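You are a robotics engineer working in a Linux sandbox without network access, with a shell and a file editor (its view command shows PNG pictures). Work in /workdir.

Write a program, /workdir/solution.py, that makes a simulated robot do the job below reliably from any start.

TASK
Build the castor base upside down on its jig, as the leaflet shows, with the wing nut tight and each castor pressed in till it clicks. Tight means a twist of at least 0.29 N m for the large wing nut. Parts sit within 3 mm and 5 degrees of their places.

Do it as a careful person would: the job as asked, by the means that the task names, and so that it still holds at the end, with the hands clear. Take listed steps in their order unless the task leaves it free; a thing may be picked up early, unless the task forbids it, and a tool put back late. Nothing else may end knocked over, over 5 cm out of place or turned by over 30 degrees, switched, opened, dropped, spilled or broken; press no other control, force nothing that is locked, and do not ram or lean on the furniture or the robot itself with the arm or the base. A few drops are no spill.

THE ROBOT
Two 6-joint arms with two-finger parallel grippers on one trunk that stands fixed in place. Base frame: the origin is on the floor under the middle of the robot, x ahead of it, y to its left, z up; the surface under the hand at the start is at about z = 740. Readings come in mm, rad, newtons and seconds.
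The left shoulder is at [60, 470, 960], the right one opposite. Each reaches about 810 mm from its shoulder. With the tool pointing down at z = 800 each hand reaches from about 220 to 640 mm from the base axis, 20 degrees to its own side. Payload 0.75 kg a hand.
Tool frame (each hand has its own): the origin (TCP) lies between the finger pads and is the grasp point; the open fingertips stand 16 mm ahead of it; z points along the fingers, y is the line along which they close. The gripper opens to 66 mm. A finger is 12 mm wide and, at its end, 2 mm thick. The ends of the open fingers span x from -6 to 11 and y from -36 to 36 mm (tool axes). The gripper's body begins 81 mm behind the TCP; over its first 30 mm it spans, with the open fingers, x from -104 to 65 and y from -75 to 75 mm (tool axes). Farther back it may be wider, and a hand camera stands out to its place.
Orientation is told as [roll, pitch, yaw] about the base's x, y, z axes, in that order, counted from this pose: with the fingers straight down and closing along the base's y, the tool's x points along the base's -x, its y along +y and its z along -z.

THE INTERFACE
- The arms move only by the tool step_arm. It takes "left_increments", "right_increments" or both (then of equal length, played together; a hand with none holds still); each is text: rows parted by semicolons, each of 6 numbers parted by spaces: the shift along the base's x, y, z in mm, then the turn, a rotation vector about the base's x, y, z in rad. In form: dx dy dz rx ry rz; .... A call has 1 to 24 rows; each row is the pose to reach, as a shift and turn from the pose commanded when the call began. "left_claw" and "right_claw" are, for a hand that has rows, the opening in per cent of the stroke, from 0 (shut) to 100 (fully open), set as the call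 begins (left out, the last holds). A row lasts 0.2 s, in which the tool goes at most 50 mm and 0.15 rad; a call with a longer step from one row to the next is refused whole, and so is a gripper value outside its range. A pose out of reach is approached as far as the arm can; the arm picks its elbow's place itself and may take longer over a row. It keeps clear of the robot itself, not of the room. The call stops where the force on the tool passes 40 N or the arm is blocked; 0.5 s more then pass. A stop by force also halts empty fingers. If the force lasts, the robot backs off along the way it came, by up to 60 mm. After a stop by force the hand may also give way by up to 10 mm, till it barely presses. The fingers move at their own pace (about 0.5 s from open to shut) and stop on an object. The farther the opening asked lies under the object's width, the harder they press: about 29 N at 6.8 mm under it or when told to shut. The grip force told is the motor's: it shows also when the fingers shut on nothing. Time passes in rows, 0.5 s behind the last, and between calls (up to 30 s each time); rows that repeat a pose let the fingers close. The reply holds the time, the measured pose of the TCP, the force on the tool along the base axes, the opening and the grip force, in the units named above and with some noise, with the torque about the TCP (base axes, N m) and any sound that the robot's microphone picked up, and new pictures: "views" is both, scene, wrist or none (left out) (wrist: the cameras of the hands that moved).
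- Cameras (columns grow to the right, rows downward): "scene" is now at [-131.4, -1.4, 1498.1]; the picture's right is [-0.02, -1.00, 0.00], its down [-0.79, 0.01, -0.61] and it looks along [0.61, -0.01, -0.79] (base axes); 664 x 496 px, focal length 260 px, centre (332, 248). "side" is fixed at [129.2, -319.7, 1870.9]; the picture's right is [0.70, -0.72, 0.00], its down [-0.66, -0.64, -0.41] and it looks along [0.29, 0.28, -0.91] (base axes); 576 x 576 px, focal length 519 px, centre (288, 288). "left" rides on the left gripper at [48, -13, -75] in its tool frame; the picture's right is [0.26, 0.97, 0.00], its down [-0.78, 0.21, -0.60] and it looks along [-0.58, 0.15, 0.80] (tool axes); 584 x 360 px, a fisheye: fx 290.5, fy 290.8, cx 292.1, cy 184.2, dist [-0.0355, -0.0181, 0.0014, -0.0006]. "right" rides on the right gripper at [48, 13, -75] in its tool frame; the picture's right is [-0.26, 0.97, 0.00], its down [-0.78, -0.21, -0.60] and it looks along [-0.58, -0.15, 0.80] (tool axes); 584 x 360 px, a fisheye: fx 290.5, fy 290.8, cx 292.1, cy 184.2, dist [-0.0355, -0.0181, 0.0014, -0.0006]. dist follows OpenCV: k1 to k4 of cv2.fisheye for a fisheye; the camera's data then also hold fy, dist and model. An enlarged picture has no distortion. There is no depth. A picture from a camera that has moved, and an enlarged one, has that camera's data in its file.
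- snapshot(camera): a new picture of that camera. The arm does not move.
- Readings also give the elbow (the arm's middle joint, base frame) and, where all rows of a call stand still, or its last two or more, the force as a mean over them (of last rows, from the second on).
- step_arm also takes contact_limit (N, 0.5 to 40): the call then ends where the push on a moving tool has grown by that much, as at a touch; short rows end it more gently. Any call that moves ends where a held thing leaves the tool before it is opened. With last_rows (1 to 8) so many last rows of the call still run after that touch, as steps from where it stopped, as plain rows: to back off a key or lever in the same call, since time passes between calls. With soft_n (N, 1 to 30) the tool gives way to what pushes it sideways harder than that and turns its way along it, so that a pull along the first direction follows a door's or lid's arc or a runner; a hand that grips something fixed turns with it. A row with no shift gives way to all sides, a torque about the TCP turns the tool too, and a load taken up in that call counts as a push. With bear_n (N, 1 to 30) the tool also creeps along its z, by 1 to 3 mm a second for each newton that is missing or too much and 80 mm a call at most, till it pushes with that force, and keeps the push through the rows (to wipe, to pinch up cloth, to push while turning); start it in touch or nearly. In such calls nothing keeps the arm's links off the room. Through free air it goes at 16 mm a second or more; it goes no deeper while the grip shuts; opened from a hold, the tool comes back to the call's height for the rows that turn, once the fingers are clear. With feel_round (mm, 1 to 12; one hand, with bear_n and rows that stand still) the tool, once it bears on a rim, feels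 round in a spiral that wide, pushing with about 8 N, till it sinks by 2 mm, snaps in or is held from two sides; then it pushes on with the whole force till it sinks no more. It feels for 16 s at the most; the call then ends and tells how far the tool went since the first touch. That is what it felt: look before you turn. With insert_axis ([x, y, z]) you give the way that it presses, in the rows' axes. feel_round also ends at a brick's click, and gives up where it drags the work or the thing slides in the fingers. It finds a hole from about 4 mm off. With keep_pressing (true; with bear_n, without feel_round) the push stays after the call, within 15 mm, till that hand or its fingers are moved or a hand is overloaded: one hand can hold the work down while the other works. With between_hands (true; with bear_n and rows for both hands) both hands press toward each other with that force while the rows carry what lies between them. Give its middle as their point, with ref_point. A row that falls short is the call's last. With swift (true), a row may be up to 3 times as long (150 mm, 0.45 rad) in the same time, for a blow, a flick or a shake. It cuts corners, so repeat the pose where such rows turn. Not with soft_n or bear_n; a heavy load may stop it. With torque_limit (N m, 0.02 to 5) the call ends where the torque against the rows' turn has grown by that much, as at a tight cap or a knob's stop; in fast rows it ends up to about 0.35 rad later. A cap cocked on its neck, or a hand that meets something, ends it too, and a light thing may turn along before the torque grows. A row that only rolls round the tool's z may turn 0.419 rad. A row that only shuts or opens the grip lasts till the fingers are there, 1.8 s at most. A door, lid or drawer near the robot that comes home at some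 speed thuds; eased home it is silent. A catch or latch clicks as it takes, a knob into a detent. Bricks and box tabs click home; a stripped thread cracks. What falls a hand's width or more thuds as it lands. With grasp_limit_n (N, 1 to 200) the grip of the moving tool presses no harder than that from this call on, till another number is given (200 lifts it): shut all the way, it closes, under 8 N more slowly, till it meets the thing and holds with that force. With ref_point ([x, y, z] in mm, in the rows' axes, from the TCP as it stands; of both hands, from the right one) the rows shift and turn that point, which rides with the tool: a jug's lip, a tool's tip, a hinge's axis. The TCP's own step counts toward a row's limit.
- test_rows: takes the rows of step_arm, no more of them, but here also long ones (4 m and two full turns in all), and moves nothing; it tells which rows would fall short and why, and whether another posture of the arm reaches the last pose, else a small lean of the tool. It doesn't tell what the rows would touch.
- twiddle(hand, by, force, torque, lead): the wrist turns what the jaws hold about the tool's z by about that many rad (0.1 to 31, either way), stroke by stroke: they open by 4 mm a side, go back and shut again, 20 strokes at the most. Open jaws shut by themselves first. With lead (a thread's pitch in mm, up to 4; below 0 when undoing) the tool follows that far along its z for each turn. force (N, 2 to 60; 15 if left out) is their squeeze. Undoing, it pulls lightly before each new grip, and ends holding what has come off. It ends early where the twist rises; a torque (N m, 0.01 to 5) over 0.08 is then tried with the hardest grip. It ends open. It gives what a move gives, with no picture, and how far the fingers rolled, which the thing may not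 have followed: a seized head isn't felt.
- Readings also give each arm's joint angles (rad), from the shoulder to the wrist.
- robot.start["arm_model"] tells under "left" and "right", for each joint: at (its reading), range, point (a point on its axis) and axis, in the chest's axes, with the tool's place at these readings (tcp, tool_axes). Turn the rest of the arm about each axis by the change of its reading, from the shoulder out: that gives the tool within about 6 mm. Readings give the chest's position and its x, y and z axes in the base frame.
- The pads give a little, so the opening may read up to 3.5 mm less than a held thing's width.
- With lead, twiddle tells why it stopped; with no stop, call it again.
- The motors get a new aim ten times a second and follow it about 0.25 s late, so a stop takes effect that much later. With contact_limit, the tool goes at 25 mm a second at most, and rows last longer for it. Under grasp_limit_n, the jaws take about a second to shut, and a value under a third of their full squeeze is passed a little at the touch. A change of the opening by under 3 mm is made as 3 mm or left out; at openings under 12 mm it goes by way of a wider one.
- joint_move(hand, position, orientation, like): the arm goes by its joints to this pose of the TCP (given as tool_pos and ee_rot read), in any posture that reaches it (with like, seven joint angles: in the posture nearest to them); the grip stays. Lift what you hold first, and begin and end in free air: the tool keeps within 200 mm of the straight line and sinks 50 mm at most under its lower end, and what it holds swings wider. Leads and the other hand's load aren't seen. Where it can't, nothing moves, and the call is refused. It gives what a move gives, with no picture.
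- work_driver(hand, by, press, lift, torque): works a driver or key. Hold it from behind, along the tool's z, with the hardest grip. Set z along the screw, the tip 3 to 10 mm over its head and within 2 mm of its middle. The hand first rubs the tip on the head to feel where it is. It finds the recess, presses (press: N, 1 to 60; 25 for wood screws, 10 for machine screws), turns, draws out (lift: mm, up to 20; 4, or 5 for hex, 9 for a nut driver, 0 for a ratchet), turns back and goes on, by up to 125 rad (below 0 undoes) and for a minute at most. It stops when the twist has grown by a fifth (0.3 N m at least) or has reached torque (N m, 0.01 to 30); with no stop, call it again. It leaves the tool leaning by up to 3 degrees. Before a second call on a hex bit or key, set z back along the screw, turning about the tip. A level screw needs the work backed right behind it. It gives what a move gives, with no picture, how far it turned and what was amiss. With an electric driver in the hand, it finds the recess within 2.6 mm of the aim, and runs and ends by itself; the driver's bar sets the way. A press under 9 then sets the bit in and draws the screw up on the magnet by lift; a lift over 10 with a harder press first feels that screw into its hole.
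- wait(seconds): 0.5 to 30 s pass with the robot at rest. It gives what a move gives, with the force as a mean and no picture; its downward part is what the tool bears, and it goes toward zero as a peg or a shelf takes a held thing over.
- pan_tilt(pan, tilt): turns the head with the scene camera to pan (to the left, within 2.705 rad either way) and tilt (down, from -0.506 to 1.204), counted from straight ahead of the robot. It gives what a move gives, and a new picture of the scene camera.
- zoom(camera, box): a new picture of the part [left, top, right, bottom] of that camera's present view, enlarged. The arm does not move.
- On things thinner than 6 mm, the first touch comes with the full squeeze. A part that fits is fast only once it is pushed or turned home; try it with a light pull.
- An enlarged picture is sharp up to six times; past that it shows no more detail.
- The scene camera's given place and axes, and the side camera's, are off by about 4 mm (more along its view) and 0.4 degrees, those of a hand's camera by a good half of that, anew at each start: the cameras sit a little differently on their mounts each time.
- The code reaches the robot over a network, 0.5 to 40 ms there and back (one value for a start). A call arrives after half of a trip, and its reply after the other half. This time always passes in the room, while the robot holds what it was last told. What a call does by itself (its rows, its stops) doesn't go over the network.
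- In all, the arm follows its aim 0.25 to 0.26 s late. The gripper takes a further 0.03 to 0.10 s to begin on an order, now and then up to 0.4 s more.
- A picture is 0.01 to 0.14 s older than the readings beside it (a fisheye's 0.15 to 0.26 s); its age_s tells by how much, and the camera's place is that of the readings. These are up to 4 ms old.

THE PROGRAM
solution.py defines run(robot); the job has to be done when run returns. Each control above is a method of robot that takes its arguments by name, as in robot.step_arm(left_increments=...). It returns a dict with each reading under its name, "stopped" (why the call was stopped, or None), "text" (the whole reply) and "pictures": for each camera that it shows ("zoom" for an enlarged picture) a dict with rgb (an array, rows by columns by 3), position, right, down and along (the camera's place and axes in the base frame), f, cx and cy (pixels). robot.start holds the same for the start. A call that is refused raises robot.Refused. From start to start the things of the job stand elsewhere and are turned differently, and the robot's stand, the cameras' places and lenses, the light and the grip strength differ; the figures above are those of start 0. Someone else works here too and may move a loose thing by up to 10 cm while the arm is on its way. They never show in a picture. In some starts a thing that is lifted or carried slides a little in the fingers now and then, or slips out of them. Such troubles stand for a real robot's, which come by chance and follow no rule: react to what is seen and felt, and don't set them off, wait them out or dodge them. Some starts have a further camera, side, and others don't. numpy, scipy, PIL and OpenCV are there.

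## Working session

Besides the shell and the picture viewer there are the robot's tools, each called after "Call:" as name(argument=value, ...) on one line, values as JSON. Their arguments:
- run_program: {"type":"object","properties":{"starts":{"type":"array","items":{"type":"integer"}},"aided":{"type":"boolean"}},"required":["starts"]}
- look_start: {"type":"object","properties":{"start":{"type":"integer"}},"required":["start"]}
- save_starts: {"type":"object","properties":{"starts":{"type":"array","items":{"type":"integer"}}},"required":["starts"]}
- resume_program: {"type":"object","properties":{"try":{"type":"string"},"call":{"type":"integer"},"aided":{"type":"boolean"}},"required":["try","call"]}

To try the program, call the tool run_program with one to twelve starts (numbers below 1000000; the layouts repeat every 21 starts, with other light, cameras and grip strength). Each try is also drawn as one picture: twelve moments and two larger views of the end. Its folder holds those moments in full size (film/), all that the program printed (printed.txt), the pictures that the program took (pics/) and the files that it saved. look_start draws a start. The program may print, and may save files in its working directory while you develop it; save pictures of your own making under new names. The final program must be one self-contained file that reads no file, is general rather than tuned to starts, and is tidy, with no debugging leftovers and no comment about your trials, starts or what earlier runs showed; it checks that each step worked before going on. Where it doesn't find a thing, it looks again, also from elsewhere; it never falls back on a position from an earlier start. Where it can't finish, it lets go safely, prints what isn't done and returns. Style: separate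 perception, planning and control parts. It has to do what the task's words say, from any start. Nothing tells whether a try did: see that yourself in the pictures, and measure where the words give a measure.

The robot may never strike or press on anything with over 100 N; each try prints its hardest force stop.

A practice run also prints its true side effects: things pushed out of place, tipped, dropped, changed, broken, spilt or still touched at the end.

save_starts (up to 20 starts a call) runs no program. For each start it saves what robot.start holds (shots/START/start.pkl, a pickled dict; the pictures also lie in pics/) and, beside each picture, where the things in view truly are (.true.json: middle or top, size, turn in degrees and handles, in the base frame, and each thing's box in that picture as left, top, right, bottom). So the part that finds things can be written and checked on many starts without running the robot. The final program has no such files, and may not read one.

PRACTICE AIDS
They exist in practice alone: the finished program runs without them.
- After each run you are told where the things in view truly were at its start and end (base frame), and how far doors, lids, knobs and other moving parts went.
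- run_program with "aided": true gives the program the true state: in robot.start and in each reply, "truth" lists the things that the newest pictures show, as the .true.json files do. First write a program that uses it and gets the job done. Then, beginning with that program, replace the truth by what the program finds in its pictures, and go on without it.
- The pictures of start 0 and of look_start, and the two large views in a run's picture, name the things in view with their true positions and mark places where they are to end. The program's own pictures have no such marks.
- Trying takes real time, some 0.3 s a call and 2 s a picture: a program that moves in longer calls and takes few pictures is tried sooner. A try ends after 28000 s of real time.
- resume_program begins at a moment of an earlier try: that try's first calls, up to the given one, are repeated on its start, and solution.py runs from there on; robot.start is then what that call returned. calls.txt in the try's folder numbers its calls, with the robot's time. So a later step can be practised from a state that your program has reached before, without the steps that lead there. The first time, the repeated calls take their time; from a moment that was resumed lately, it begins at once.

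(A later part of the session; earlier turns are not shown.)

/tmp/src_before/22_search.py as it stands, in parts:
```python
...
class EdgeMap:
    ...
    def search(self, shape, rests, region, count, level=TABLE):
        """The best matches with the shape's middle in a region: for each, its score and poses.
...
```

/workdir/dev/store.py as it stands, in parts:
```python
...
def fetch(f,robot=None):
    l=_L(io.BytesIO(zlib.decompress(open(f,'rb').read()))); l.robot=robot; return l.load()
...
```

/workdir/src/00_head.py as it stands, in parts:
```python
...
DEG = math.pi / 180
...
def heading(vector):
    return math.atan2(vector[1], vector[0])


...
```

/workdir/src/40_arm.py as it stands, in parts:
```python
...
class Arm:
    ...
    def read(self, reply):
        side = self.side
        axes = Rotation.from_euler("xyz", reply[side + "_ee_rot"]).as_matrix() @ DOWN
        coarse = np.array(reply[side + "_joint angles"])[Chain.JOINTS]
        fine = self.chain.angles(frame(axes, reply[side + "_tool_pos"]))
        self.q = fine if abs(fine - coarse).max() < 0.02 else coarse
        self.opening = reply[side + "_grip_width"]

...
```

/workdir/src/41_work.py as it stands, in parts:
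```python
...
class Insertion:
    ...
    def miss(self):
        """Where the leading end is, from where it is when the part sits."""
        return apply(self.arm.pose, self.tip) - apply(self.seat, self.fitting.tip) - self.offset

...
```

View /workdir/viz/a.png

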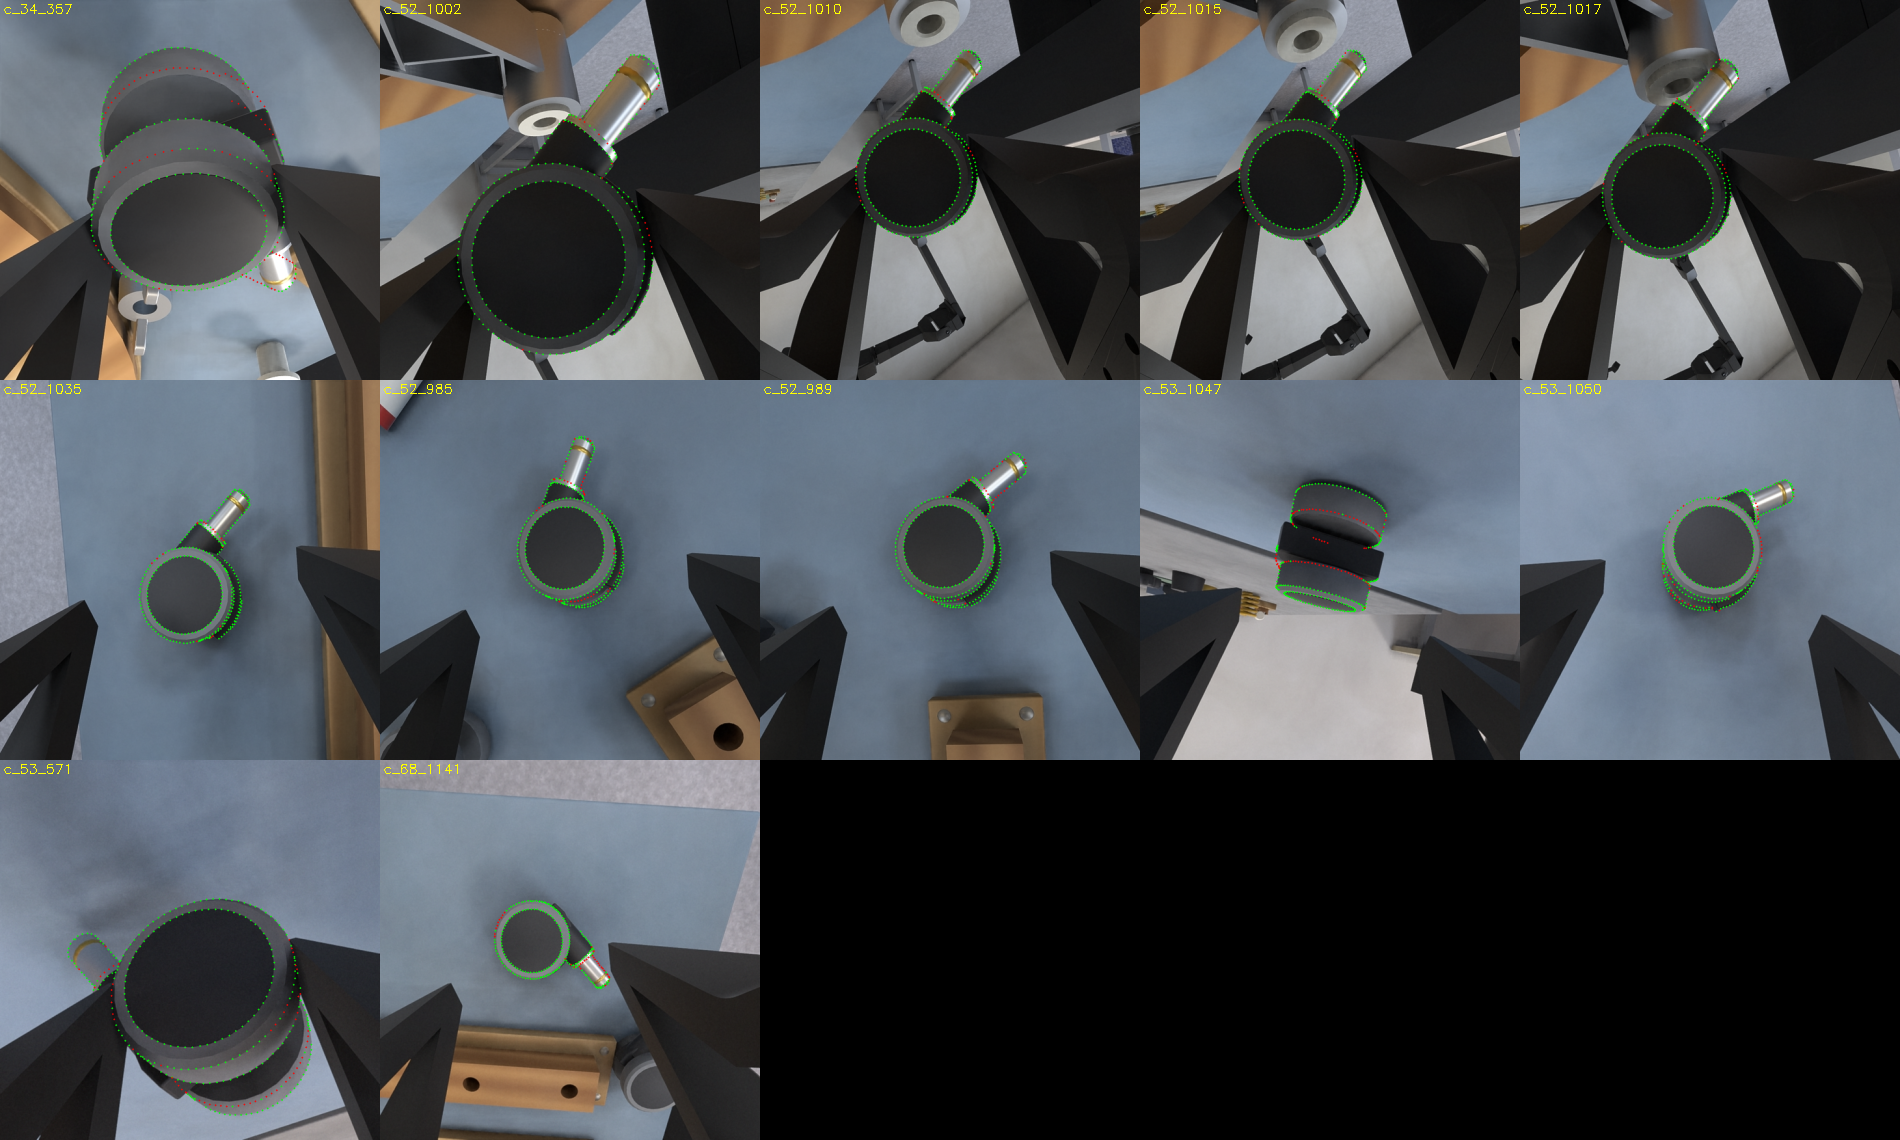

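```bash
cd /workdir; cat > dev/li.py <<'EOF'
from lib import *
import re
def nums(s): return np.array(s.split(),float)
for run in sys.argv[1:]:
    lines=open(run+'/notes.txt').read().split('\n'); cur=None; prev=None; slid=False
    for line in lines:
        m=re.match(r'\[(\d+) \d+s\] MOVE \w+ (\w+)',line)
        if m: cur=m[2]; prev=None
        if cur!='leg': continue
        m=re.search(r'grasp (\d+)',line)
        if m: grip=int(m[1])
        if ' slide' in line: slid=True
        m=re.match(r'\[(\d+) \d+s\]\s+look miss \[(.*?)\] rot \[(.*?)\] F \[(.*?)\]',line)
        if m:
            n=int(m[1]); miss,r,F=nums(m[2]),nums(m[3]),nums(m[4])
            rec=dict(n=n,miss=miss,r=r,F=F)
            if prev is not None and prev['miss'][2]>40.6 and prev['miss'][2]<50 and (miss[2]<40.6) and not slid:
                o,v,a=fetch(f'{run}/o/{n:04d}_find_support.pkl'); R=a[2][:3,:3]
                print(run[-10:],n,'g%d'%grip,'dir %4.0f'%(heading(R[:,0])/DEG),'pre',R.T@prev['miss'],R.T@prev['r'],'post',R.T@miss,R.T@r,'F',R.T@F,'IN' if miss[2]<36 else '--',flush=True)
            prev=rec; slid=False
EOF
export OMP_NUM_THREADS=1; python3 dev/li.py runs/03[568]* 2>&1 | sed 's/  */ /g; s/\[ /[/g' > /tmp/li.txt; wc -l /tmp/li.txt; grep -c IN /tmp/li.txt; cut -c5- /tmp/li.txt
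```

```text
72 /tmp/li.txt
42
tart24 101 g17 dir 144 pre [0.18 -0.231 43.2 ] [-0.036 0.221 -0. ] post [1.188 0.246 29.8 ] [-0.081 -0.059 -0.1 ] F [4.178 -1.179 -0.5 ] IN
tart24 143 g37 dir 115 pre [0.202 0.198 45.501] [0.042 0.091 -0.1 ] post [0.412 -0.062 28.2 ] [-0.035 -0.315 0.099] F [1.843 -0.3 0.801] IN
tart24 220 g17 dir 112 pre [0.074 0.215 43.701] [0.354 0.07 0.001] post [0.445 -0.023 30.901] [0.146 -0.169 0.2 ] F [-0.501 0.098 0.299] IN
tart24 275 g17 dir 143 pre [0.436 0.041 44.701] [-0.101 0.3 -0.1 ] post [-0.136 0.994 37.802] [0.096 0.7 0.202] F [13.129 -1.475 10.121] --
tart24 288 g17 dir 143 pre [-0.003 -0.485 43.599] [0.12 0.34 -0.1 ] post [-0.53 -1.117 38.499] [0.081 1.06 0.101] F [19.711 -2.631 9.77 ] --
tart24 363 g43 dir 110 pre [-0.353 -0.105 44.8 ] [-0.608 -0.202 -0. ] post [1.279 0.755 29.3 ] [-0.058 0.127 -0.6 ] F [1.11 0.125 1.101] IN
tart34 112 g13 dir 144 pre [-0.139 0.02 44.2 ] [-0.339 0.124 0.2 ] post [0.425 0.434 28.6 ] [-0.161 -0.118 0.1 ] F [4.267 -1.092 -0.9 ] IN
tart34 151 g13 dir 128 pre [-0.408 0.345 42.7 ] [-0. 0. 0.2] post [0.456 0.293 29.3 ] [-0.124 -0.157 0.3 ] F [-0.665 -1.004 -0.199] IN
tart34 196 g15 dir 135 pre [0.049 0.053 43.9 ] [-0.07 0.071 -0.3 ] post [0.861 -0.126 28.002] [-0.283 -0.142 -0.001] F [-0.001 0.849 0.002] IN
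tart34 239 g13 dir 136 pre [0.038 0.136 42.4 ] [-0.006 -0.424 -0.201] post [0.259 0.083 30.6 ] [-0.205 0.498 0.101] F [-0.928 -0.625 0.498] IN
tart34 335 g41 dir 127 pre [0.103 -1.021 45.001] [-0.439 0.085 0.2 ] post [1.43 0.71 28.698] [0. 0. 0.1] F [-1.438 0.097 1.001] IN
tart39 79 g17 dir 144 pre [0.302 0.267 42. ] [0.348 0.373 -0.3 ] post [0.734 -0.509 29.799] [0.244 0.174 0.2 ] F [5.221 -0.936 0.595] IN
tart39 128 g17 dir 116 pre [0.587 1.379 40.9 ] [0.219 0.228 -0.3 ] post [1.447 0.416 30.099] [0. 0. 0.] F [3.385 0.822 0.298] IN
tart39 176 g17 dir 115 pre [0.324 -0.276 42.1 ] [-0.007 0.224 -0.1 ] post [1.246 0.294 30.1 ] [0.23 -0.217 0.4 ] F [1.566 1.479 0.6 ] IN
tart39 221 g17 dir 144 pre [-0.349 -0.331 44.999] [0.059 -0.08 -0.2 ] post [-4.76 0.284 40.398] [-0.006 1.36 0.103] F [4.613 -0.226 9.202] --
tart39 292 g17 dir 112 pre [0.216 -0.081 43.9 ] [0.022 0.315 -0.3 ] post [1.652 -0.243 28.699] [0.093 -0.038 0.4 ] F [1.562 0.113 0.599] IN
tart47 84 g15 dir 143 pre [0.531 0.025 43.5 ] [0.36 0.018 -0.2 ] post [0.339 -0.243 29.5 ] [0.08 0.059 -0.1 ] F [3.358 -0.499 2.098] IN
tart47 131 g13 dir 128 pre [0.5 0.419 41.7 ] [-0.22 0.043 0.2 ] post [1.13 0.548 27.5 ] [0.061 0.079 -0. ] F [-2.244 -0.289 -0.001] IN
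tart42 118 g13 dir 144 pre [-0.177 0.167 43. ] [-0.221 -0.035 0. ] post [1.248 -0.3 33.4 ] [0.186 1.116 -0.102] F [-3.162 -0.045 0.802] IN
tart42 159 g19 dir 74 pre [-0.366 1.189 43.899] [0.384 0.112 -1.3 ] post [1.316 0.104 26.501] [0.316 -0.01 0.5 ] F [0.031 -1.867 0.702] IN
tart42 238 g13 dir 138 pre [-0.063 -0.113 43.7 ] [0.074 0.067 -0.1 ] post [0.759 0.331 29.001] [-0.141 0.008 0.2 ] F [-0.603 0.669 0.499] IN
tart42 276 g13 dir 137 pre [0.059 0.342 44.9 ] [0.277 -0.153 -0. ] post [1.363 -0.231 27.999] [0. 0. 0.1] F [-0.068 0.073 -0.7 ] IN
tart43 131 g19 dir 147 pre [-0.321 -1.78 46.198] [0.232 0.746 -0.799] post [0.231 -0.228 38.1 ] [0.049 1.58 -0.099] F [15.331 -6.402 7.701] --
tart43 157 g19 dir 149 pre [-0.472 -0.091 43.801] [0.19 0.463 -0.1 ] post [0.944 -0.161 25.999] [-0.241 -0.377 0.4 ] F [8.494 -3.897 -1.712] IN
tart43 212 g17 dir 112 pre [0.848 0.742 41.401] [-0.353 -0.074 -0.101] post [1.672 0.302 28.203] [0.074 -0.353 0. ] F [3.38 0.907 0.306] IN
tart43 252 g19 dir 110 pre [0.02 -0.432 44.699] [0.007 0.315 0.701] post [-1.211 -0.611 39.597] [-0.129 4.622 0.008] F [14.69 5.6 8.632] --
tart43 306 g21 dir 92 pre [-0.738 0.782 44.601] [-0.466 0.817 2.401] post [-5.189 -0.338 40.503] [-0.053 1.204 -1.199] F [5.782 6.868 7.904] --
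tart43 328 g21 dir 93 pre [0.726 0.999 43.302] [0.971 -0.646 0.9 ] post [0.96 -2.792 28.496] [-0.076 0.508 -2.699] F [1.126 0.548 0.601] IN
tart43 386 g21 dir 163 pre [0.554 -0.478 44.699] [0.095 0.029 -0.3 ] post [-1.14 1.622 39.802] [0.253 1.227 -0.601] F [12.902 -10.4 8.875] --
tart49 113 g19 dir 149 pre [-0.314 -2.098 43.897] [0.332 1.013 -1.899] post [-2.071 2.444 40.203] [0.33 1.005 4.001] F [9.63 -4.299 7.097] --
tart49 139 g19 dir 146 pre [0.065 -0.143 44.1 ] [0.469 0.557 -0.099] post [1.432 -0.725 28.796] [-0.138 0.025 0.6 ] F [8.081 -2.156 0.081] IN
tart49 187 g19 dir 111 pre [0.219 0.484 43.701] [-0.279 0.109 -0.1 ] post [1.13 0.369 28.801] [0.093 -0.037 0.2 ] F [2.052 1.13 0.602] IN
tart49 228 g17 dir 115 pre [-0.062 -0.274 44.5 ] [-0.138 0.176 0. ] post [0.682 0.176 29.2 ] [-0.18 0.085 0.4 ] F [-1.543 -1.148 -0.502] IN
tart49 307 g17 dir 115 pre [-0.309 0.126 44.2 ] [0.072 0.628 -0.1 ] post [1.519 0.714 31.301] [0.036 0.314 0.2 ] F [5.132 2.025 -0.096] IN
tart49 370 g19 dir 112 pre [-0.352 0.337 43.5 ] [-0.149 0.167 0.5 ] post [1.32 0.425 28.702] [-0.036 0.446 0.2 ] F [3.48 2.48 -0.996] IN
tart68 98 g15 dir 143 pre [-0.318 -0.131 45.201] [0.023 0.64 0.1 ] post [1.343 0.612 28.998] [0.181 0.259 -0.4 ] F [5.936 -0.947 -0.108] IN
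tart68 214 g15 dir 140 pre [0.042 0.062 43.3 ] [-0.282 0.022 0.2 ] post [0.738 0.647 28.601] [-0.076 -0.065 0.4 ] F [0.772 0.79 0.201] IN
tart68 294 g15 dir 140 pre [0.267 -0.371 44.199] [0.088 0.206 -0.2 ] post [1.339 -0.225 30.899] [0.122 0.629 -0.099] F [-3.352 -0.227 1.8 ] IN
tart68 364 g15 dir 132 pre [-0.29 0.303 44.801] [-0.007 0.141 0.3 ] post [0.175 0.409 30.8 ] [0.053 1.702 0.201] F [0.729 -0.387 0.598] IN
tart52 109 g19 dir 145 pre [0.369 1.17 43.302] [0.23 -0.328 0.2 ] post [-1.254 1.746 40.303] [0.425 0.786 0.401] F [10.024 -2.63 8.194] --
tart52 135 g19 dir 146 pre [-0.583 -0.53 44.9 ] [0.409 1.002 -0.499] post [0.454 0.073 37.399] [-0.256 0.915 -0.798] F [20.449 -7.227 12.251] --
tart52 182 g13 dir -138 pre [0.838 -0.385 43.899] [0.215 -0.061 0.4 ] post [0.905 -0.126 30.5 ] [0.141 0.007 -0.1 ] F [-0.632 -0.104 0.499] IN
tart52 212 g19 dir 151 pre [0.412 -0.296 44.199] [0.261 0.148 -0.3 ] post [-0.528 1.364 38.502] [0.064 0.496 -0.1 ] F [20.788 -9.753 11.47 ] --
tart52 223 g19 dir 151 pre [-0.321 0.02 45.2 ] [-0.038 -0.136 0.2 ] post [-1.399 0.909 39.501] [0.247 5.071 -0.099] F [8.446 -3.175 10.792] --
tart52 278 g21 dir 162 pre [-0.6 0.744 45.402] [0.54 0.601 -0.898] post [-1.011 0.727 39.702] [-0.087 2.498 0.206] F [10.028 -8.712 5.979] --
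tart52 341 g21 dir 91 pre [0.098 -0.905 44.902] [-0.197 0.103 -0.501] post [0.008 -1.017 38.402] [-0.385 0.807 -0.102] F [6.041 3.108 10.004] --
tart52 355 g21 dir 90 pre [0.188 0.235 42.4 ] [-0.1 -0.301 -0.199] post [1.326 0.788 27.901] [0.001 -0.201 -0.299] F [0.499 0.401 0.5 ] IN
tart52 422 g19 dir 112 pre [-0.006 -0.083 44.1 ] [0.076 0.185 0.4 ] post [1.304 0.238 29.199] [0.072 -0.353 0. ] F [-0.656 -0.812 0.201] IN
tart53 157 g21 dir 148 pre [-0.855 -2.24 44.598] [-0.085 -0.051 -2.4 ] post [-6.437 0.979 40.301] [0.164 1.048 2.801] F [7.67 -5.212 4.595] --
tart53 177 g21 dir 147 pre [-0.365 -1.906 46.399] [-0.058 -0.275 -2.1 ] post [0.993 -3.052 28.299] [0.036 0.5 -2.9 ] F [6.66 -4.026 -0.397] IN
tart53 297 g21 dir 107 pre [-0.257 -0.132 42.5 ] [-0.153 -0.163 0.3 ] post [0.089 -1.071 38.1 ] [-0.297 0.402 -0.4 ] F [8.838 1.632 8.902] --
tart53 308 g21 dir 107 pre [0.165 0.222 43.2 ] [0.162 -0.153 0.7 ] post [0.128 -0.925 38.001] [-0.486 0.463 -0.001] F [8.109 2.233 7.695] --
tart53 331 g21 dir 107 pre [-0.1 -0.241 42.9 ] [0.162 -0.154 0. ] post [0.264 -0.776 36.701] [-0.436 0.969 -0.401] F [10.193 3.28 8.399] --
tart53 404 g21 dir 111 pre [-0.24 0.005 42.8 ] [-0.163 -0.152 -0.5 ] post [1.624 0.574 29.204] [0.092 -0.035 0.4 ] F [-0.975 -0.592 0.198] IN
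tart53 467 g21 dir 109 pre [-0.241 -0.061 44.5 ] [0.189 -0.064 -0.1 ] post [0.776 -0.183 30.7 ] [-0.252 0.191 0.2 ] F [-0.067 -0.822 0.499] IN
tart53 548 g21 dir 112 pre [0.043 0.539 45.199] [0.149 -0.167 0.101] post [-0.94 -0.052 39.9 ] [-0.111 0.798 -0.202] F [9.875 1.578 12.398] --
tart64 134 g19 dir 149 pre [-0.57 -2.194 43.996] [-0.072 0.311 -1.399] post [-5.369 -0.668 40.5 ] [0.193 1.411 -1.698] F [7.46 -3.769 4.991] --
tart64 145 g19 dir 153 pre [0.086 -1.877 43.096] [-0.145 0.495 -2.499] post [0.033 -1.56 40.397] [0.125 0.409 -2.099] F [-6.714 3.391 -0.184] --
tart64 153 g19 dir 157 pre [-0.315 -1.431 44.799] [0.454 0.963 -2.399] post [-1.477 -2.031 40.4 ] [0.179 0.844 -1.999] F [7.318 -5.351 4.58 ] --
tart64 179 g19 dir 163 pre [0.318 -1.063 42.002] [-0.181 0.254 -2.301] post [-3.236 -0.363 40.399] [-0.029 1.136 -2.002] F [4.735 -4.616 5.913] --
tart64 299 g19 dir 146 pre [-0.122 0.113 46. ] [0.49 0.7 0.199] post [-1.198 -0.984 40.202] [0.375 0.865 -1.001] F [18.885 -6.448 10.271] --
tart64 320 g19 dir 147 pre [-1.22 -0.516 45.2 ] [0.418 0.275 -2.9 ] post [-4.618 -1.149 40.402] [0.187 1.188 1.602] F [8.215 -3.524 6.588] --
tart64 358 g17 dir 110 pre [-0.196 0.027 41. ] [0.069 0.187 0.201] post [-0.872 -0.359 39.698] [0.01 6.392 -0.279] F [4.432 1.324 7.409] --
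tart64 548 g19 dir 115 pre [-0.244 -0.231 47.2 ] [-0.137 0.176 0.2 ] post [1.603 0.225 31.098] [-0.137 0.176 0.5 ] F [-1.652 -0.211 -0.798] IN
tart70 117 g19 dir 146 pre [-1.068 -0.66 46.301] [0.056 0.638 -0.4 ] post [-4.374 1.594 40.507] [0.308 1.164 0.6 ] F [7.994 -2.984 7.486] --
tart70 164 g19 dir 152 pre [-0.02 -0.536 44.2 ] [0.09 0.048 -1. ] post [-1.86 2.672 40.297] [0.861 0.922 2.302] F [14.384 -6.882 9.626] --
tart70 190 g19 dir 153 pre [-0.319 -1.379 45.398] [0.177 0.095 -2.5 ] post [-0.332 -0.026 38.8 ] [0.29 3.401 0.106] F [14.321 -7.209 8.978] --
tart70 254 g19 dir 155 pre [0.076 1.321 44.705] [0.303 -0.411 0.399] post [-4.526 3.371 40.511] [0.214 1.426 0.205] F [-1.282 2.46 9.108] --
tart70 275 g19 dir 155 pre [-0.034 -0.049 44.1 ] [0.637 0.292 -0.299] post [1.474 -1.144 29.093] [-0.083 0.18 0.301] F [8.747 -6.893 0.054] IN
tart70 314 g17 dir 113 pre [-0.065 -0.278 43.1 ] [0.249 0.328 0.301] post [0.996 -0.378 29.801] [0.052 -0.132 0.3 ] F [0.827 0.408 0.102] IN
tart70 364 g19 dir 111 pre [-0.218 -0.029 45.6 ] [-0.137 0.481 -0.101] post [1.317 -0.294 32.003] [0.121 0.596 0.2 ] F [-0.475 0.717 -0.101] IN
tart70 435 g19 dir 115 pre [-0.599 -0.132 43. ] [-0.096 0.266 -0.1 ] post [0.752 -0.775 31.1 ] [-0.133 -0.048 -0.3 ] F [0.952 1.321 0.699] IN
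```

```bash
cd /workdir; wc -l src/*.py; cat src/41_work.py
```

```text
   125 src/00_head.py
   130 src/10_shape.py
   230 src/11_parts.py
    35 src/12_fittings.py
   213 src/20_fit.py
    49 src/21_relief.py
   151 src/22_search.py
   249 src/23_survey.py
   116 src/24_scene.py
   252 src/25_observer.py
    82 src/26_calib.py
   110 src/30_kin.py
   146 src/31_space.py
   104 src/32_grips.py
   296 src/33_plan.py
   282 src/40_arm.py
   493 src/41_work.py
   150 src/90_job.py
  3213 total


def field(point, half):
    """The corners of a cube round a point, for a picture to take in."""
    return point + half * np.array(list(itertools.product((-1, 1), repeat=3)))


class Worker:
    """The skills: moving about, looking, taking, putting down, seating and turning the hub."""

    def __init__(self, rig, scene):
        self.rig, self.scene = rig, scene
        self.observer, self.planner = Observer(scene), Planner(scene, rig.arms)

    def travel(self, arm, pose, opening=None, rest=0):
        """Takes a hand through free air to a pose, and keeps it still there for some rows."""
        chain, points = arm.chain, arm.points() if opening is None else arm.points(opening)
        q = chain.solve(pose)
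        resync = norm(difference(pose, arm.pose)[:3]) > 150 and chain.allows(q, 0.04)
        for _ in range(2):
            route = Space(self.scene).route(chain, arm.q, q, points, arm.mass) if chain.allows(q, -0.03) else None
            if route is None:
                raise Trouble(f"the {arm.side} arm has no free way to where it is needed")
            arm.follow(route, opening, 0 if resync else rest)
            if abs(arm.q - q).max() < 0.12:
                break
        else:
            raise Trouble(f"the {arm.side} arm does not get to where it is needed")
        if resync:
            with contextlib.suppress(Trouble):
                arm.sync(q)
            arm.send([arm.aim] * rest)

    def park(self, but=None):
        for arm in self.rig.arms:
            pose = park_pose(arm.chain)
            if arm is not but and norm(difference(pose, arm.pose)[:3]) > 50:
                self.travel(arm, pose)

    def look_from(self, arm, tool, opening=None):
        """Brings a hand to where its camera has a good view of what it would grip at a tool pose."""
        pose = Space(self.scene).above(look_pose(tool), arm.points(opening or arm.opening), 6)
        self.travel(arm, pose, opening, rest=2)

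    def picture_of(self, arm, body):
        return arm.picture(apply(body.pose, body.shape.corners(22)))

    def calibrate(self):
        """Looks at the hub from some sides with each hand, to learn how the arms truly stand."""
        hub, calibration = self.scene.hub, Calibration(self.rig.arms, self.scene.hub)
        for arm in self.rig.arms:
            found = 0
            for view in ((0, 55, 240), (40, 45, 230), (0, 58, 240, 69), (-40, 45, 230), (0, 58, 240, -69),
                         (20, 38, 270), (-20, 38, 270), (0, 45, 300)):
                pose = view_pose(arm, self.scene.centre + 50 * EZ, *view)
                if found < 5 and arm.chain.allows(arm.chain.solve(pose), 0.05):
                    self.travel(arm, pose, arm.STROKE, rest=2)
                    picture = arm.picture()
                    if mount := find_mount(picture, arm.mount, arm.fingers()):
                        calibration.add(arm, mount, False)
                    if find_camera(picture, hub, 0.05 if found else 0.2):
                        calibration.add(arm, picture.camera, True)
                        calibration.solve()
                        found += 1
            self.park()
            if found < 3:
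                raise Trouble(f"the {arm.side} hand's camera does not find the hub")

    def survey(self):
        """Looks over the work top with the head, and from close by at fitted parts that it misses."""
        self.park()
        view, gone = self.rig.head_view(), []
        for shape, slot in self.observer.overview(view):
            seat = (self.scene.hub.pose @ seat_pose(shape, slot))[:3, 3]
            arm = self.approach(seat)
            if arm and not self.observer.confirm(arm.picture(field(seat, 70)), shape, slot):
                gone.append(self.scene.fitted.pop((shape, slot)))
        if gone:
            self.observer.overview(view)

    def approach(self, point):
        """Brings a hand to where its camera has a wide view of a point; gives the arm, or None."""
        arm = min(self.rig.arms, key=lambda arm: norm(point - arm.chain.shoulder))
        space = Space(self.scene)
        for view in itertools.product((0, 35, -35), (70, 58, 82, 46), (260, 320)):
            pose = view_pose(arm, point, *view)
            if arm.chain.allows(arm.chain.solve(pose), 0.05) and space.clearance(pose, arm.points()) > space.GAP:
                self.park(but=arm)
                self.travel(arm, pose, arm.STROKE, rest=2)
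                return arm
        return None

    def inspect(self, point, shape):
        """Looks for loose parts of a kind round a point, with the camera of the nearer hand."""
        if arm := self.approach(point):
            self.observer.close_view(arm.picture(), shape)

    def sight(self, move):
        """Looks closely at a move's part; gives the number of the grip to take it with, and the picture."""
        arm, body, grips = move.arm, move.body, GRIPS[move.body.shape]
        grip = self.planner.grip_for(move, 0.15)
        self.park(but=arm)
        for _ in range(3):
            self.look_from(arm, body.pose @ grips.poses[grip], grips.openings[grip])
            view = self.picture_of(arm, body)
            if not self.observer.refine(view, body):
                self.scene.forget(body)
                self.inspect(body.centre, body.shape)
                raise Mislaid(body)
            grip = self.planner.grip_for(move, 1.0)
            if grip is None:
                raise Replan
            if abs(arm.chain.solve(look_pose(body.pose @ grips.poses[grip])) - arm.q).max() < 0.6:
                break
        return grip, view

    def reach(self, arm, tool, opening):
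        """Brings the open fingers down round what they are to grip."""
        over = Space(self.scene).above(tool, hand_points(arm.chain, opening))
        self.travel(arm, over, opening)
        arm.settle(over, 1.5, 5.0, 1.5 * DEG, tries=2)
        arm.line(tool, pace=10)
        if difference(tool, arm.pose)[2] < -7:
            raise Trouble("the fingers met something on their way down")
        arm.settle(tool, 0.9, 1.1, 1.5 * DEG, tries=3)

    def grasp(self, arm, body, grip):
        grips = GRIPS[body.shape]
        self.reach(arm, body.pose @ grips.poses[grip], grips.openings[grip])
        arm.grip(0)
        if not -4 < arm.opening - grips.widths[grip] < 3:
            raise Trouble(f"the fingers did not close on the {body.shape.name} as planned")
        held = inverse(arm.pose) @ body.pose
        held = shift(0, -(held @ grips.poses[grip])[1, 3], 0) @ held
        self.scene.loose.remove(body)
        arm.load = Load(body.shape, body.pose, held, grips.widths[grip], grips.openings[grip], grips.presses[grip])

    def lift(self, arm):
        start = arm.pose
        for _ in range(2):
            if difference(arm.pose, start)[2] < 14:
                arm.trace([raised(arm.pose, height) for height in (4, 9, 18, 32)])
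        self.check_grip(arm)

    def check_grip(self, arm):
        if arm.opening < arm.load.width - 8:
            raise Trouble(f"the {arm.load.shape.name} has slipped out of the fingers")

    def look_at_load(self, arm, around=np.zeros((0, 3))):
        """Fits the held part anew; gives the picture, which takes in some more points, and the part's body."""
        self.check_grip(arm)
        load = arm.load
        cloud = apply(load.held, load.shape.cloud)
        view = arm.picture(np.r_[around, apply(arm.pose, cloud[np.linalg.norm(cloud, axis=1) < 65]),
                                 field(apply(arm.pose, PAD), 22)])
        body = self.observer.find_load(view, arm.pose, load)
        return view, body or Body(arm.pose @ load.held, shape=load.shape)

    def release(self, arm, expected):
        """Lets go and looks where the part has come to rest; gives the picture and the part's body."""
        load, tool = arm.load, arm.pose
        arm.relax()
        arm.grip(load.opening)
        arm.load, body = None, Body(expected, shape=load.shape)
        self.scene.loose.append(body)
        self.look_from(arm, tool)
        view = self.picture_of(arm, body)
        if not self.observer.find_released(view, body):
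            self.scene.loose.remove(body)
            raise Mislaid(body)
        return view, body

    def put_down(self, arm, staging=None):
        """Puts the held part on a free place of the work top."""
        load = arm.load
        staging = staging or self.planner.staging(Body(arm.pose @ load.held, shape=load.shape))
        for _ in range(3):
            place, held = staging.best(Space(self.scene), arm, load), load.held
            self.travel(arm, raised(place, 25) @ inverse(held), rest=2)
            self.look_at_load(arm)
            if norm(difference(load.held, held)[3:]) < 8 * DEG:
                break
        tool = place @ inverse(load.held)
        arm.line(raised(tool, 6), pace=10)
        arm.settle(raised(tool, 5), 3.0, 1.5, 1.0 * DEG, tries=2)
        arm.line(raised(tool, -2.5), pace=3, free=False)
        self.release(arm, place)

    def seat(self, arm):
        """Puts the held part into an empty seat, or down again if it is not held so that it can go in."""
        load = arm.load
        for _ in range(3):
            choice, held = self.planner.seat_for(arm, load), load.held
            if choice is None:
                self.put_down(arm)
                return
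            insertion = Insertion(self, arm, *choice)
            insertion.sight()
            if norm(difference(load.held, held)[3:]) < 4 * DEG:
                break
        insertion.enter()
        self.finish(insertion)

    def finish(self, insertion):
        """Takes a part the rest of the way into its seat, lets go and checks that it sits."""
        arm, shape = insertion.arm, insertion.shape
        if arm.load.presses:
            clicked = insertion.press()
        else:
            clicked = False
            arm.line(insertion.tool(insertion.fitting.end), pace=6, free=False)
        view, body = self.release(arm, insertion.seat)
        slot = self.observer.seated_slot(view, body)
        if slot is None:
            raise Replan
        if clicked or shape is not CASTOR:
            self.scene.adopt(body, slot)

    def carry_out(self, move):
        """Takes a loose part to its seat or to a staging place. One that sits already is left there."""
        arm, body = move.arm, move.body
        grip, view = self.sight(move)
        slot = self.observer.seated_slot(view, body) if body.shape is self.scene.next_shape() else None
        if slot is not None and body.shape is not CASTOR:
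            self.scene.adopt(body, slot)
            return
        self.planner.tried.append(body.pose @ GRIPS[body.shape].poses[grip])
        self.grasp(arm, body, grip)
        if slot is not None and arm.load.presses:
            insertion = Insertion(self, arm, slot, self.scene.seat_like(body, slot))
            insertion.look()
            self.finish(insertion)
        else:
            self.lift(arm)
            if move.staging:
                self.put_down(arm, move.staging)
            else:
                self.seat(arm)
        self.planner.tried.pop()

    def turn_hub(self, angle):
        """Turns the hub by as much of an angle as one push on a leg can."""
        push = self.planner.push(angle)
        if push is None:
            raise Trouble("no leg is within reach to turn the hub by")
        arm, scene = push.arm, self.scene
        riders = {body: inverse(scene.hub.pose) @ body.pose for body in scene.riders()}
        self.park(but=arm)
        self.travel(arm, Space(scene).above(push.start, hand_points(arm.chain, 0)), 0)
        arm.line(push.start, pace=12)
        arm.settle(push.start, 2.0, 2.0, 2 * DEG, tries=1)
        arm.line(push.path[0], pace=6)
        arm.trace(push.path[1:], rest=1, free=False)
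        for count in range(4):
            lack = wrap(heading(apply(push.path[-1], TIP) - scene.centre) - heading(apply(arm.pose, TIP) - scene.centre))
            if lack * np.sign(angle) < 1.5 * DEG or count == 3:
                break
            arm.catch_up(push.path[-1])
        scene.turn_hub(push.angle - lack)
        for body, pose in riders.items():
            body.pose = scene.hub.pose @ pose
        arm.line(arm.pose @ inverse(push.path[0]) @ blend(push.path[0], push.start, 0.6), pace=6)
        self.travel(arm, Space(scene).above(look_pose(arm.pose), arm.points(50), 6))
        arm.grip(50)
        self.look_at_leg(arm, push.slot)

    def look_at_leg(self, arm, slot):
        leg = Body(self.scene.hub.pose @ seat_pose(LEG, slot), shape=LEG)
        pose = self.observer.find_leg(self.picture_of(arm, leg), leg.pose, slot)
        if pose is None:
            raise Trouble("a fitted leg is not where it should be")
        return pose

    def tighten(self):
        """Holds a leg with one hand and runs the nut down with the other till it is tight."""
        fork = self.planner.fork()
        brace = fork and self.planner.brace(fork)
        if not brace:
            raise Trouble("the nut and a leg are not both within reach")
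        helper, slot, grip = brace
        self.park(but=helper)
        self.look_from(helper, self.scene.hub.pose @ seat_pose(LEG, slot) @ grip, 60)
        self.reach(helper, self.look_at_leg(helper, slot) @ grip, 60)
        helper.grip(0)
        if abs(helper.opening - 33) > 5:
            raise Trouble("the fingers did not close on a leg's end")
        helper.line(raised(helper.pose, -2), free=False)
        self.travel(fork.arm, fork.pose(STUD_TOP + 32), Arm.STROKE, rest=2)
        Spanner(self, fork).run()
        self.park(but=helper)
        helper.grip(60)

    def recover(self):
        """Frees the hands after a step that went wrong, and puts down what they still carry."""
        for arm in sorted(self.rig.arms, key=lambda arm: norm(arm.pose[:2, 3] - self.scene.centre[:2])):
            if arm.load and arm.opening < arm.load.width - 8:
                arm.load = None
            if not arm.load and 5 < arm.opening < 55:
                arm.relax()
                arm.grip(arm.opening + 10)
            if way_up := Space(self.scene).climb(arm.chain, arm.q, arm.points(), arm.mass)[1:]:
                arm.follow(way_up, free=False)
            if not arm.synced:
                arm.sync()
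        for arm in self.rig.arms:
            if arm.load:
                self.put_down(arm)

    def let_go(self, arm):
        """Lowers what a hand holds till it bears on something, and leaves it there."""
        load, start = arm.load, arm.pose
        height = apply(start @ load.held, load.shape.cloud)[:, 2].min() - TABLE
        with contextlib.suppress(Trouble):
            for drop in np.arange(8, height + 12, 8):
                arm.line(raised(start, -drop), pace=4, free=False)
                if difference(arm.pose, start)[2] > 7 - drop:
                    break
        arm.relax()
        arm.grip(load.opening)
        arm.load = None


class Insertion:
    """Bringing a held part into a seat, by what the hand's camera sees of both."""

    OFFSETS = np.array([(0, 0, 0), (0, 0, 0), (1, 0, 0), (-0.5, 0.9, 0), (-0.5, -0.9, 0)])     # of the tries

    def __init__(self, worker, arm, slot, seat):
        self.worker, self.arm, self.slot, self.shape = worker, arm, slot, arm.load.shape
        self.fitting = FITTINGS[self.shape]
        self.support = worker.scene.hub.pose @ support_pose(self.shape, slot)
        self.local, self.offset = inverse(self.support) @ seat, np.zeros(3)

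    @property
    def seat(self):
        return self.support @ self.local

    @property
    def tip(self):
        """The part's leading end, in the tool's frame."""
        return apply(self.arm.load.held, self.fitting.tip)

    @property
    def miss(self):
        """Where the leading end is, from where it is when the part sits."""
        return apply(self.arm.pose, self.tip) - apply(self.seat, self.fitting.tip) - self.offset

    @property
    def entered(self):
        entry, bite = self.fitting.entry, self.fitting.bite
        return self.miss[2] < entry - bite and norm(self.miss[:2]) < max(2 * bite, 3)

    def tool(self, height):
        return shift(self.offset + height * EZ) @ self.seat @ inverse(self.arm.load.held)

    @property
    def mouth(self):
        return apply(self.seat, self.fitting.tip) + self.fitting.entry * EZ

    def look(self, doubt=3.0):
        """Fits the part and its seat anew; tells whether the seat was seen."""
        on_leg = self.fitting.support is LEG
        around = field(self.mouth, 32) if on_leg else field(self.worker.scene.centre + 55 * EZ, 45)
        view, body = self.worker.look_at_load(self.arm, np.r_[around, field(self.mouth, 20)])
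        support = self.worker.observer.find_support(view, self.shape, self.slot, self.support, [body], doubt)
        if support is not None:
            self.support = support
        return support is not None

    def sight(self):
        """Finds the seat from over it, or from farther back if it is not well in the picture there."""
        arm, space, over = self.arm, Space(self.worker.scene), self.tool(self.fitting.entry + 14)
        back = unit((over @ arm.mount)[:3, 2] * [-1, -1, 0])
        poses = [over] + [space.above(shift(back * distance) @ over, arm.points(), 5) for distance in (35, 70, 105)]
        poses = [pose for pose in poses if arm.chain.allows(arm.chain.solve(pose), -0.02)]
        poses.sort(key=lambda pose: -min(arm.margin(pose, self.mouth), 35))
        for pose in poses[:3]:
            self.worker.travel(arm, pose, rest=2)
            if self.look():
                return
        raise Trouble(f"the seat of the {self.shape.name} is not to be seen")

    def align(self):
        """Brings the leading end just over the mouth."""
        height, play = self.fitting.entry + 3.5, self.fitting.play
        if norm(self.miss[:2]) > 25:
            self.worker.travel(self.arm, self.tool(height + 10))
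        self.arm.line(self.tool(height + 1), pace=8)
        for _ in range(3):
            self.arm.settle(self.tool(height), 0.75 * play, 1.8, 0.7 * DEG, tries=4, point=self.tip)
            self.arm.send([self.arm.aim])
            self.look(doubt=1.0)
            if norm(self.miss[:2]) < play and norm(difference(self.tool(height), self.arm.pose)[3:]) < 1.3 * DEG:
                return

    def enter(self):
        """Gets the leading end into the mouth. Where it lands on the rim it is slid in, or offered anew."""
        entry, drift = self.fitting.entry, np.zeros(3)
        depth = entry - self.fitting.bite - (6 if self.fitting.firm else 3.5)
        for offset in self.OFFSETS:
            self.offset = offset * self.fitting.play - drift
            self.align()
            self.arm.line(self.tool(depth), pace=4, rest=1, free=False)
            self.offset = np.zeros(3)
            seen = self.look()
            drift = np.clip(drift + self.miss * [0.5, 0.5, 0], -2, 2)
            for _ in range(2 if self.fitting.firm else 0):
                if seen and not self.entered and norm(self.miss[:2]) < 5:
                    self.slide(depth)
                    seen = self.look()
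            if self.entered:
                return
            self.arm.line(raised(self.arm.pose, entry + 6 - self.miss[2]), pace=6)
            if not seen:
                self.sight()
        raise Trouble(f"the {self.shape.name} does not go into its seat")

    def slide(self, depth):
        """Sweeps the leading end over the mouth; the farther sideways, since the arm is softest that way."""
        miss, tool = self.miss * [1, 1, 0], self.tool(depth)
        sideways = unit(np.cross(EZ, self.mouth - self.arm.chain.shoulder))
        sweep = -unit(miss + 2 * sideways * (miss @ sideways)) * (norm(miss) + 3.5)
        self.arm.trace([shift(sweep * share) @ tool for share in (0.4, 0.7, 1, 1, 0.3, -0.4, 0)], rest=1, free=False)

    def press(self):
        """Presses the part down, harder and harder; tells whether it clicked."""
        arm, snaps = self.arm, self.worker.rig.snaps
        arm.line(self.tool(2), pace=4, free=False)
        for force in (10, 16, 21, 25, 29, 32):
            arm.press(self.tool(0.5), self.tip, force)
            if self.worker.rig.snaps > snaps:
                return True
        return False


class Spanner:
    """Running the wing nut down by half turns, with the fingers astride it."""

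    TIGHT_LAG = 5.5 * DEG       # of the roll joint: some 0.7 N m, well over what is asked
    ASTRIDE, END = 26.0, 2.95

    def __init__(self, worker, fork):
        self.worker, self.scene, self.fork, self.arm = worker, worker.scene, fork, fork.arm
        self.posture = fork.arm.q

    def run(self):
        height = self.measure()
        for count in range(24):
            self.lower(self.fork.pose(max(HUB_TOP + DISC_TOP + WASHER_TOP + height + 4, 87)), first=not count)
            firm = self.stroke(slowly=height < 0.9)
            height = self.measure()
            if firm and height < 0.5:
                self.scene.tight = True
                return
        raise Trouble("the wing nut does not come down")

    def measure(self):
        """The nut's height over the washer."""
        height = self.worker.observer.find_nut(self.arm.picture(field(self.scene.centre + 78 * EZ, 45)))
        if height is None:
            raise Trouble("the wing nut is not to be seen on the stud")
        return height

    def lower(self, pose, first):
        """Keeps the hand at a pose. Once it has rolled, its joints have shaken free of their friction."""
        miss = apply(pose, PAD) - apply(self.arm.pose, PAD)
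        if first or norm(miss) > 12:
            self.arm.line(pose, pace=8)
            self.arm.settle(pose, 1.0, 1.5, 1.0 * DEG, point=PAD)
        elif norm(miss) > 1.5:
            self.arm.catch_up(pose)

    def stroke(self, slowly):
        """Turns the nut by up to half a turn; tells whether it came up tight."""
        arm, firm, self.posture = self.arm, False, self.arm.q
        self.roll(self.fork.roll_for(self.scene.hub.pose @ self.scene.fitted[NUT, 0]))
        for count in range(60):
            lag = np.subtract(*arm.rolled)
            step = (0.25 if lag < 2 * DEG else 0.12) if slowly else math.inf
            self.roll(min(arm.rolled[0] + step, self.END), *(() if count else (self.ASTRIDE, 3)))
            firm = np.subtract(*arm.rolled) > self.TIGHT_LAG
            if firm or arm.rolled[0] > self.END - 0.01:
                break
        self.roll(arm.rolled[1] - 0.2, arm.STROKE)
        self.roll(0, arm.STROKE, 1)
        return firm

    def roll(self, angle, opening=None, pause=0):
        """Rolls the hand. The robot stops where a wing slips off a finger, which does no harm."""
        try:
            self.arm.roll(angle, opening, pause)
        except Stopped:
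            self.arm.sync(np.r_[self.posture[:5], self.arm.q[5]])
```

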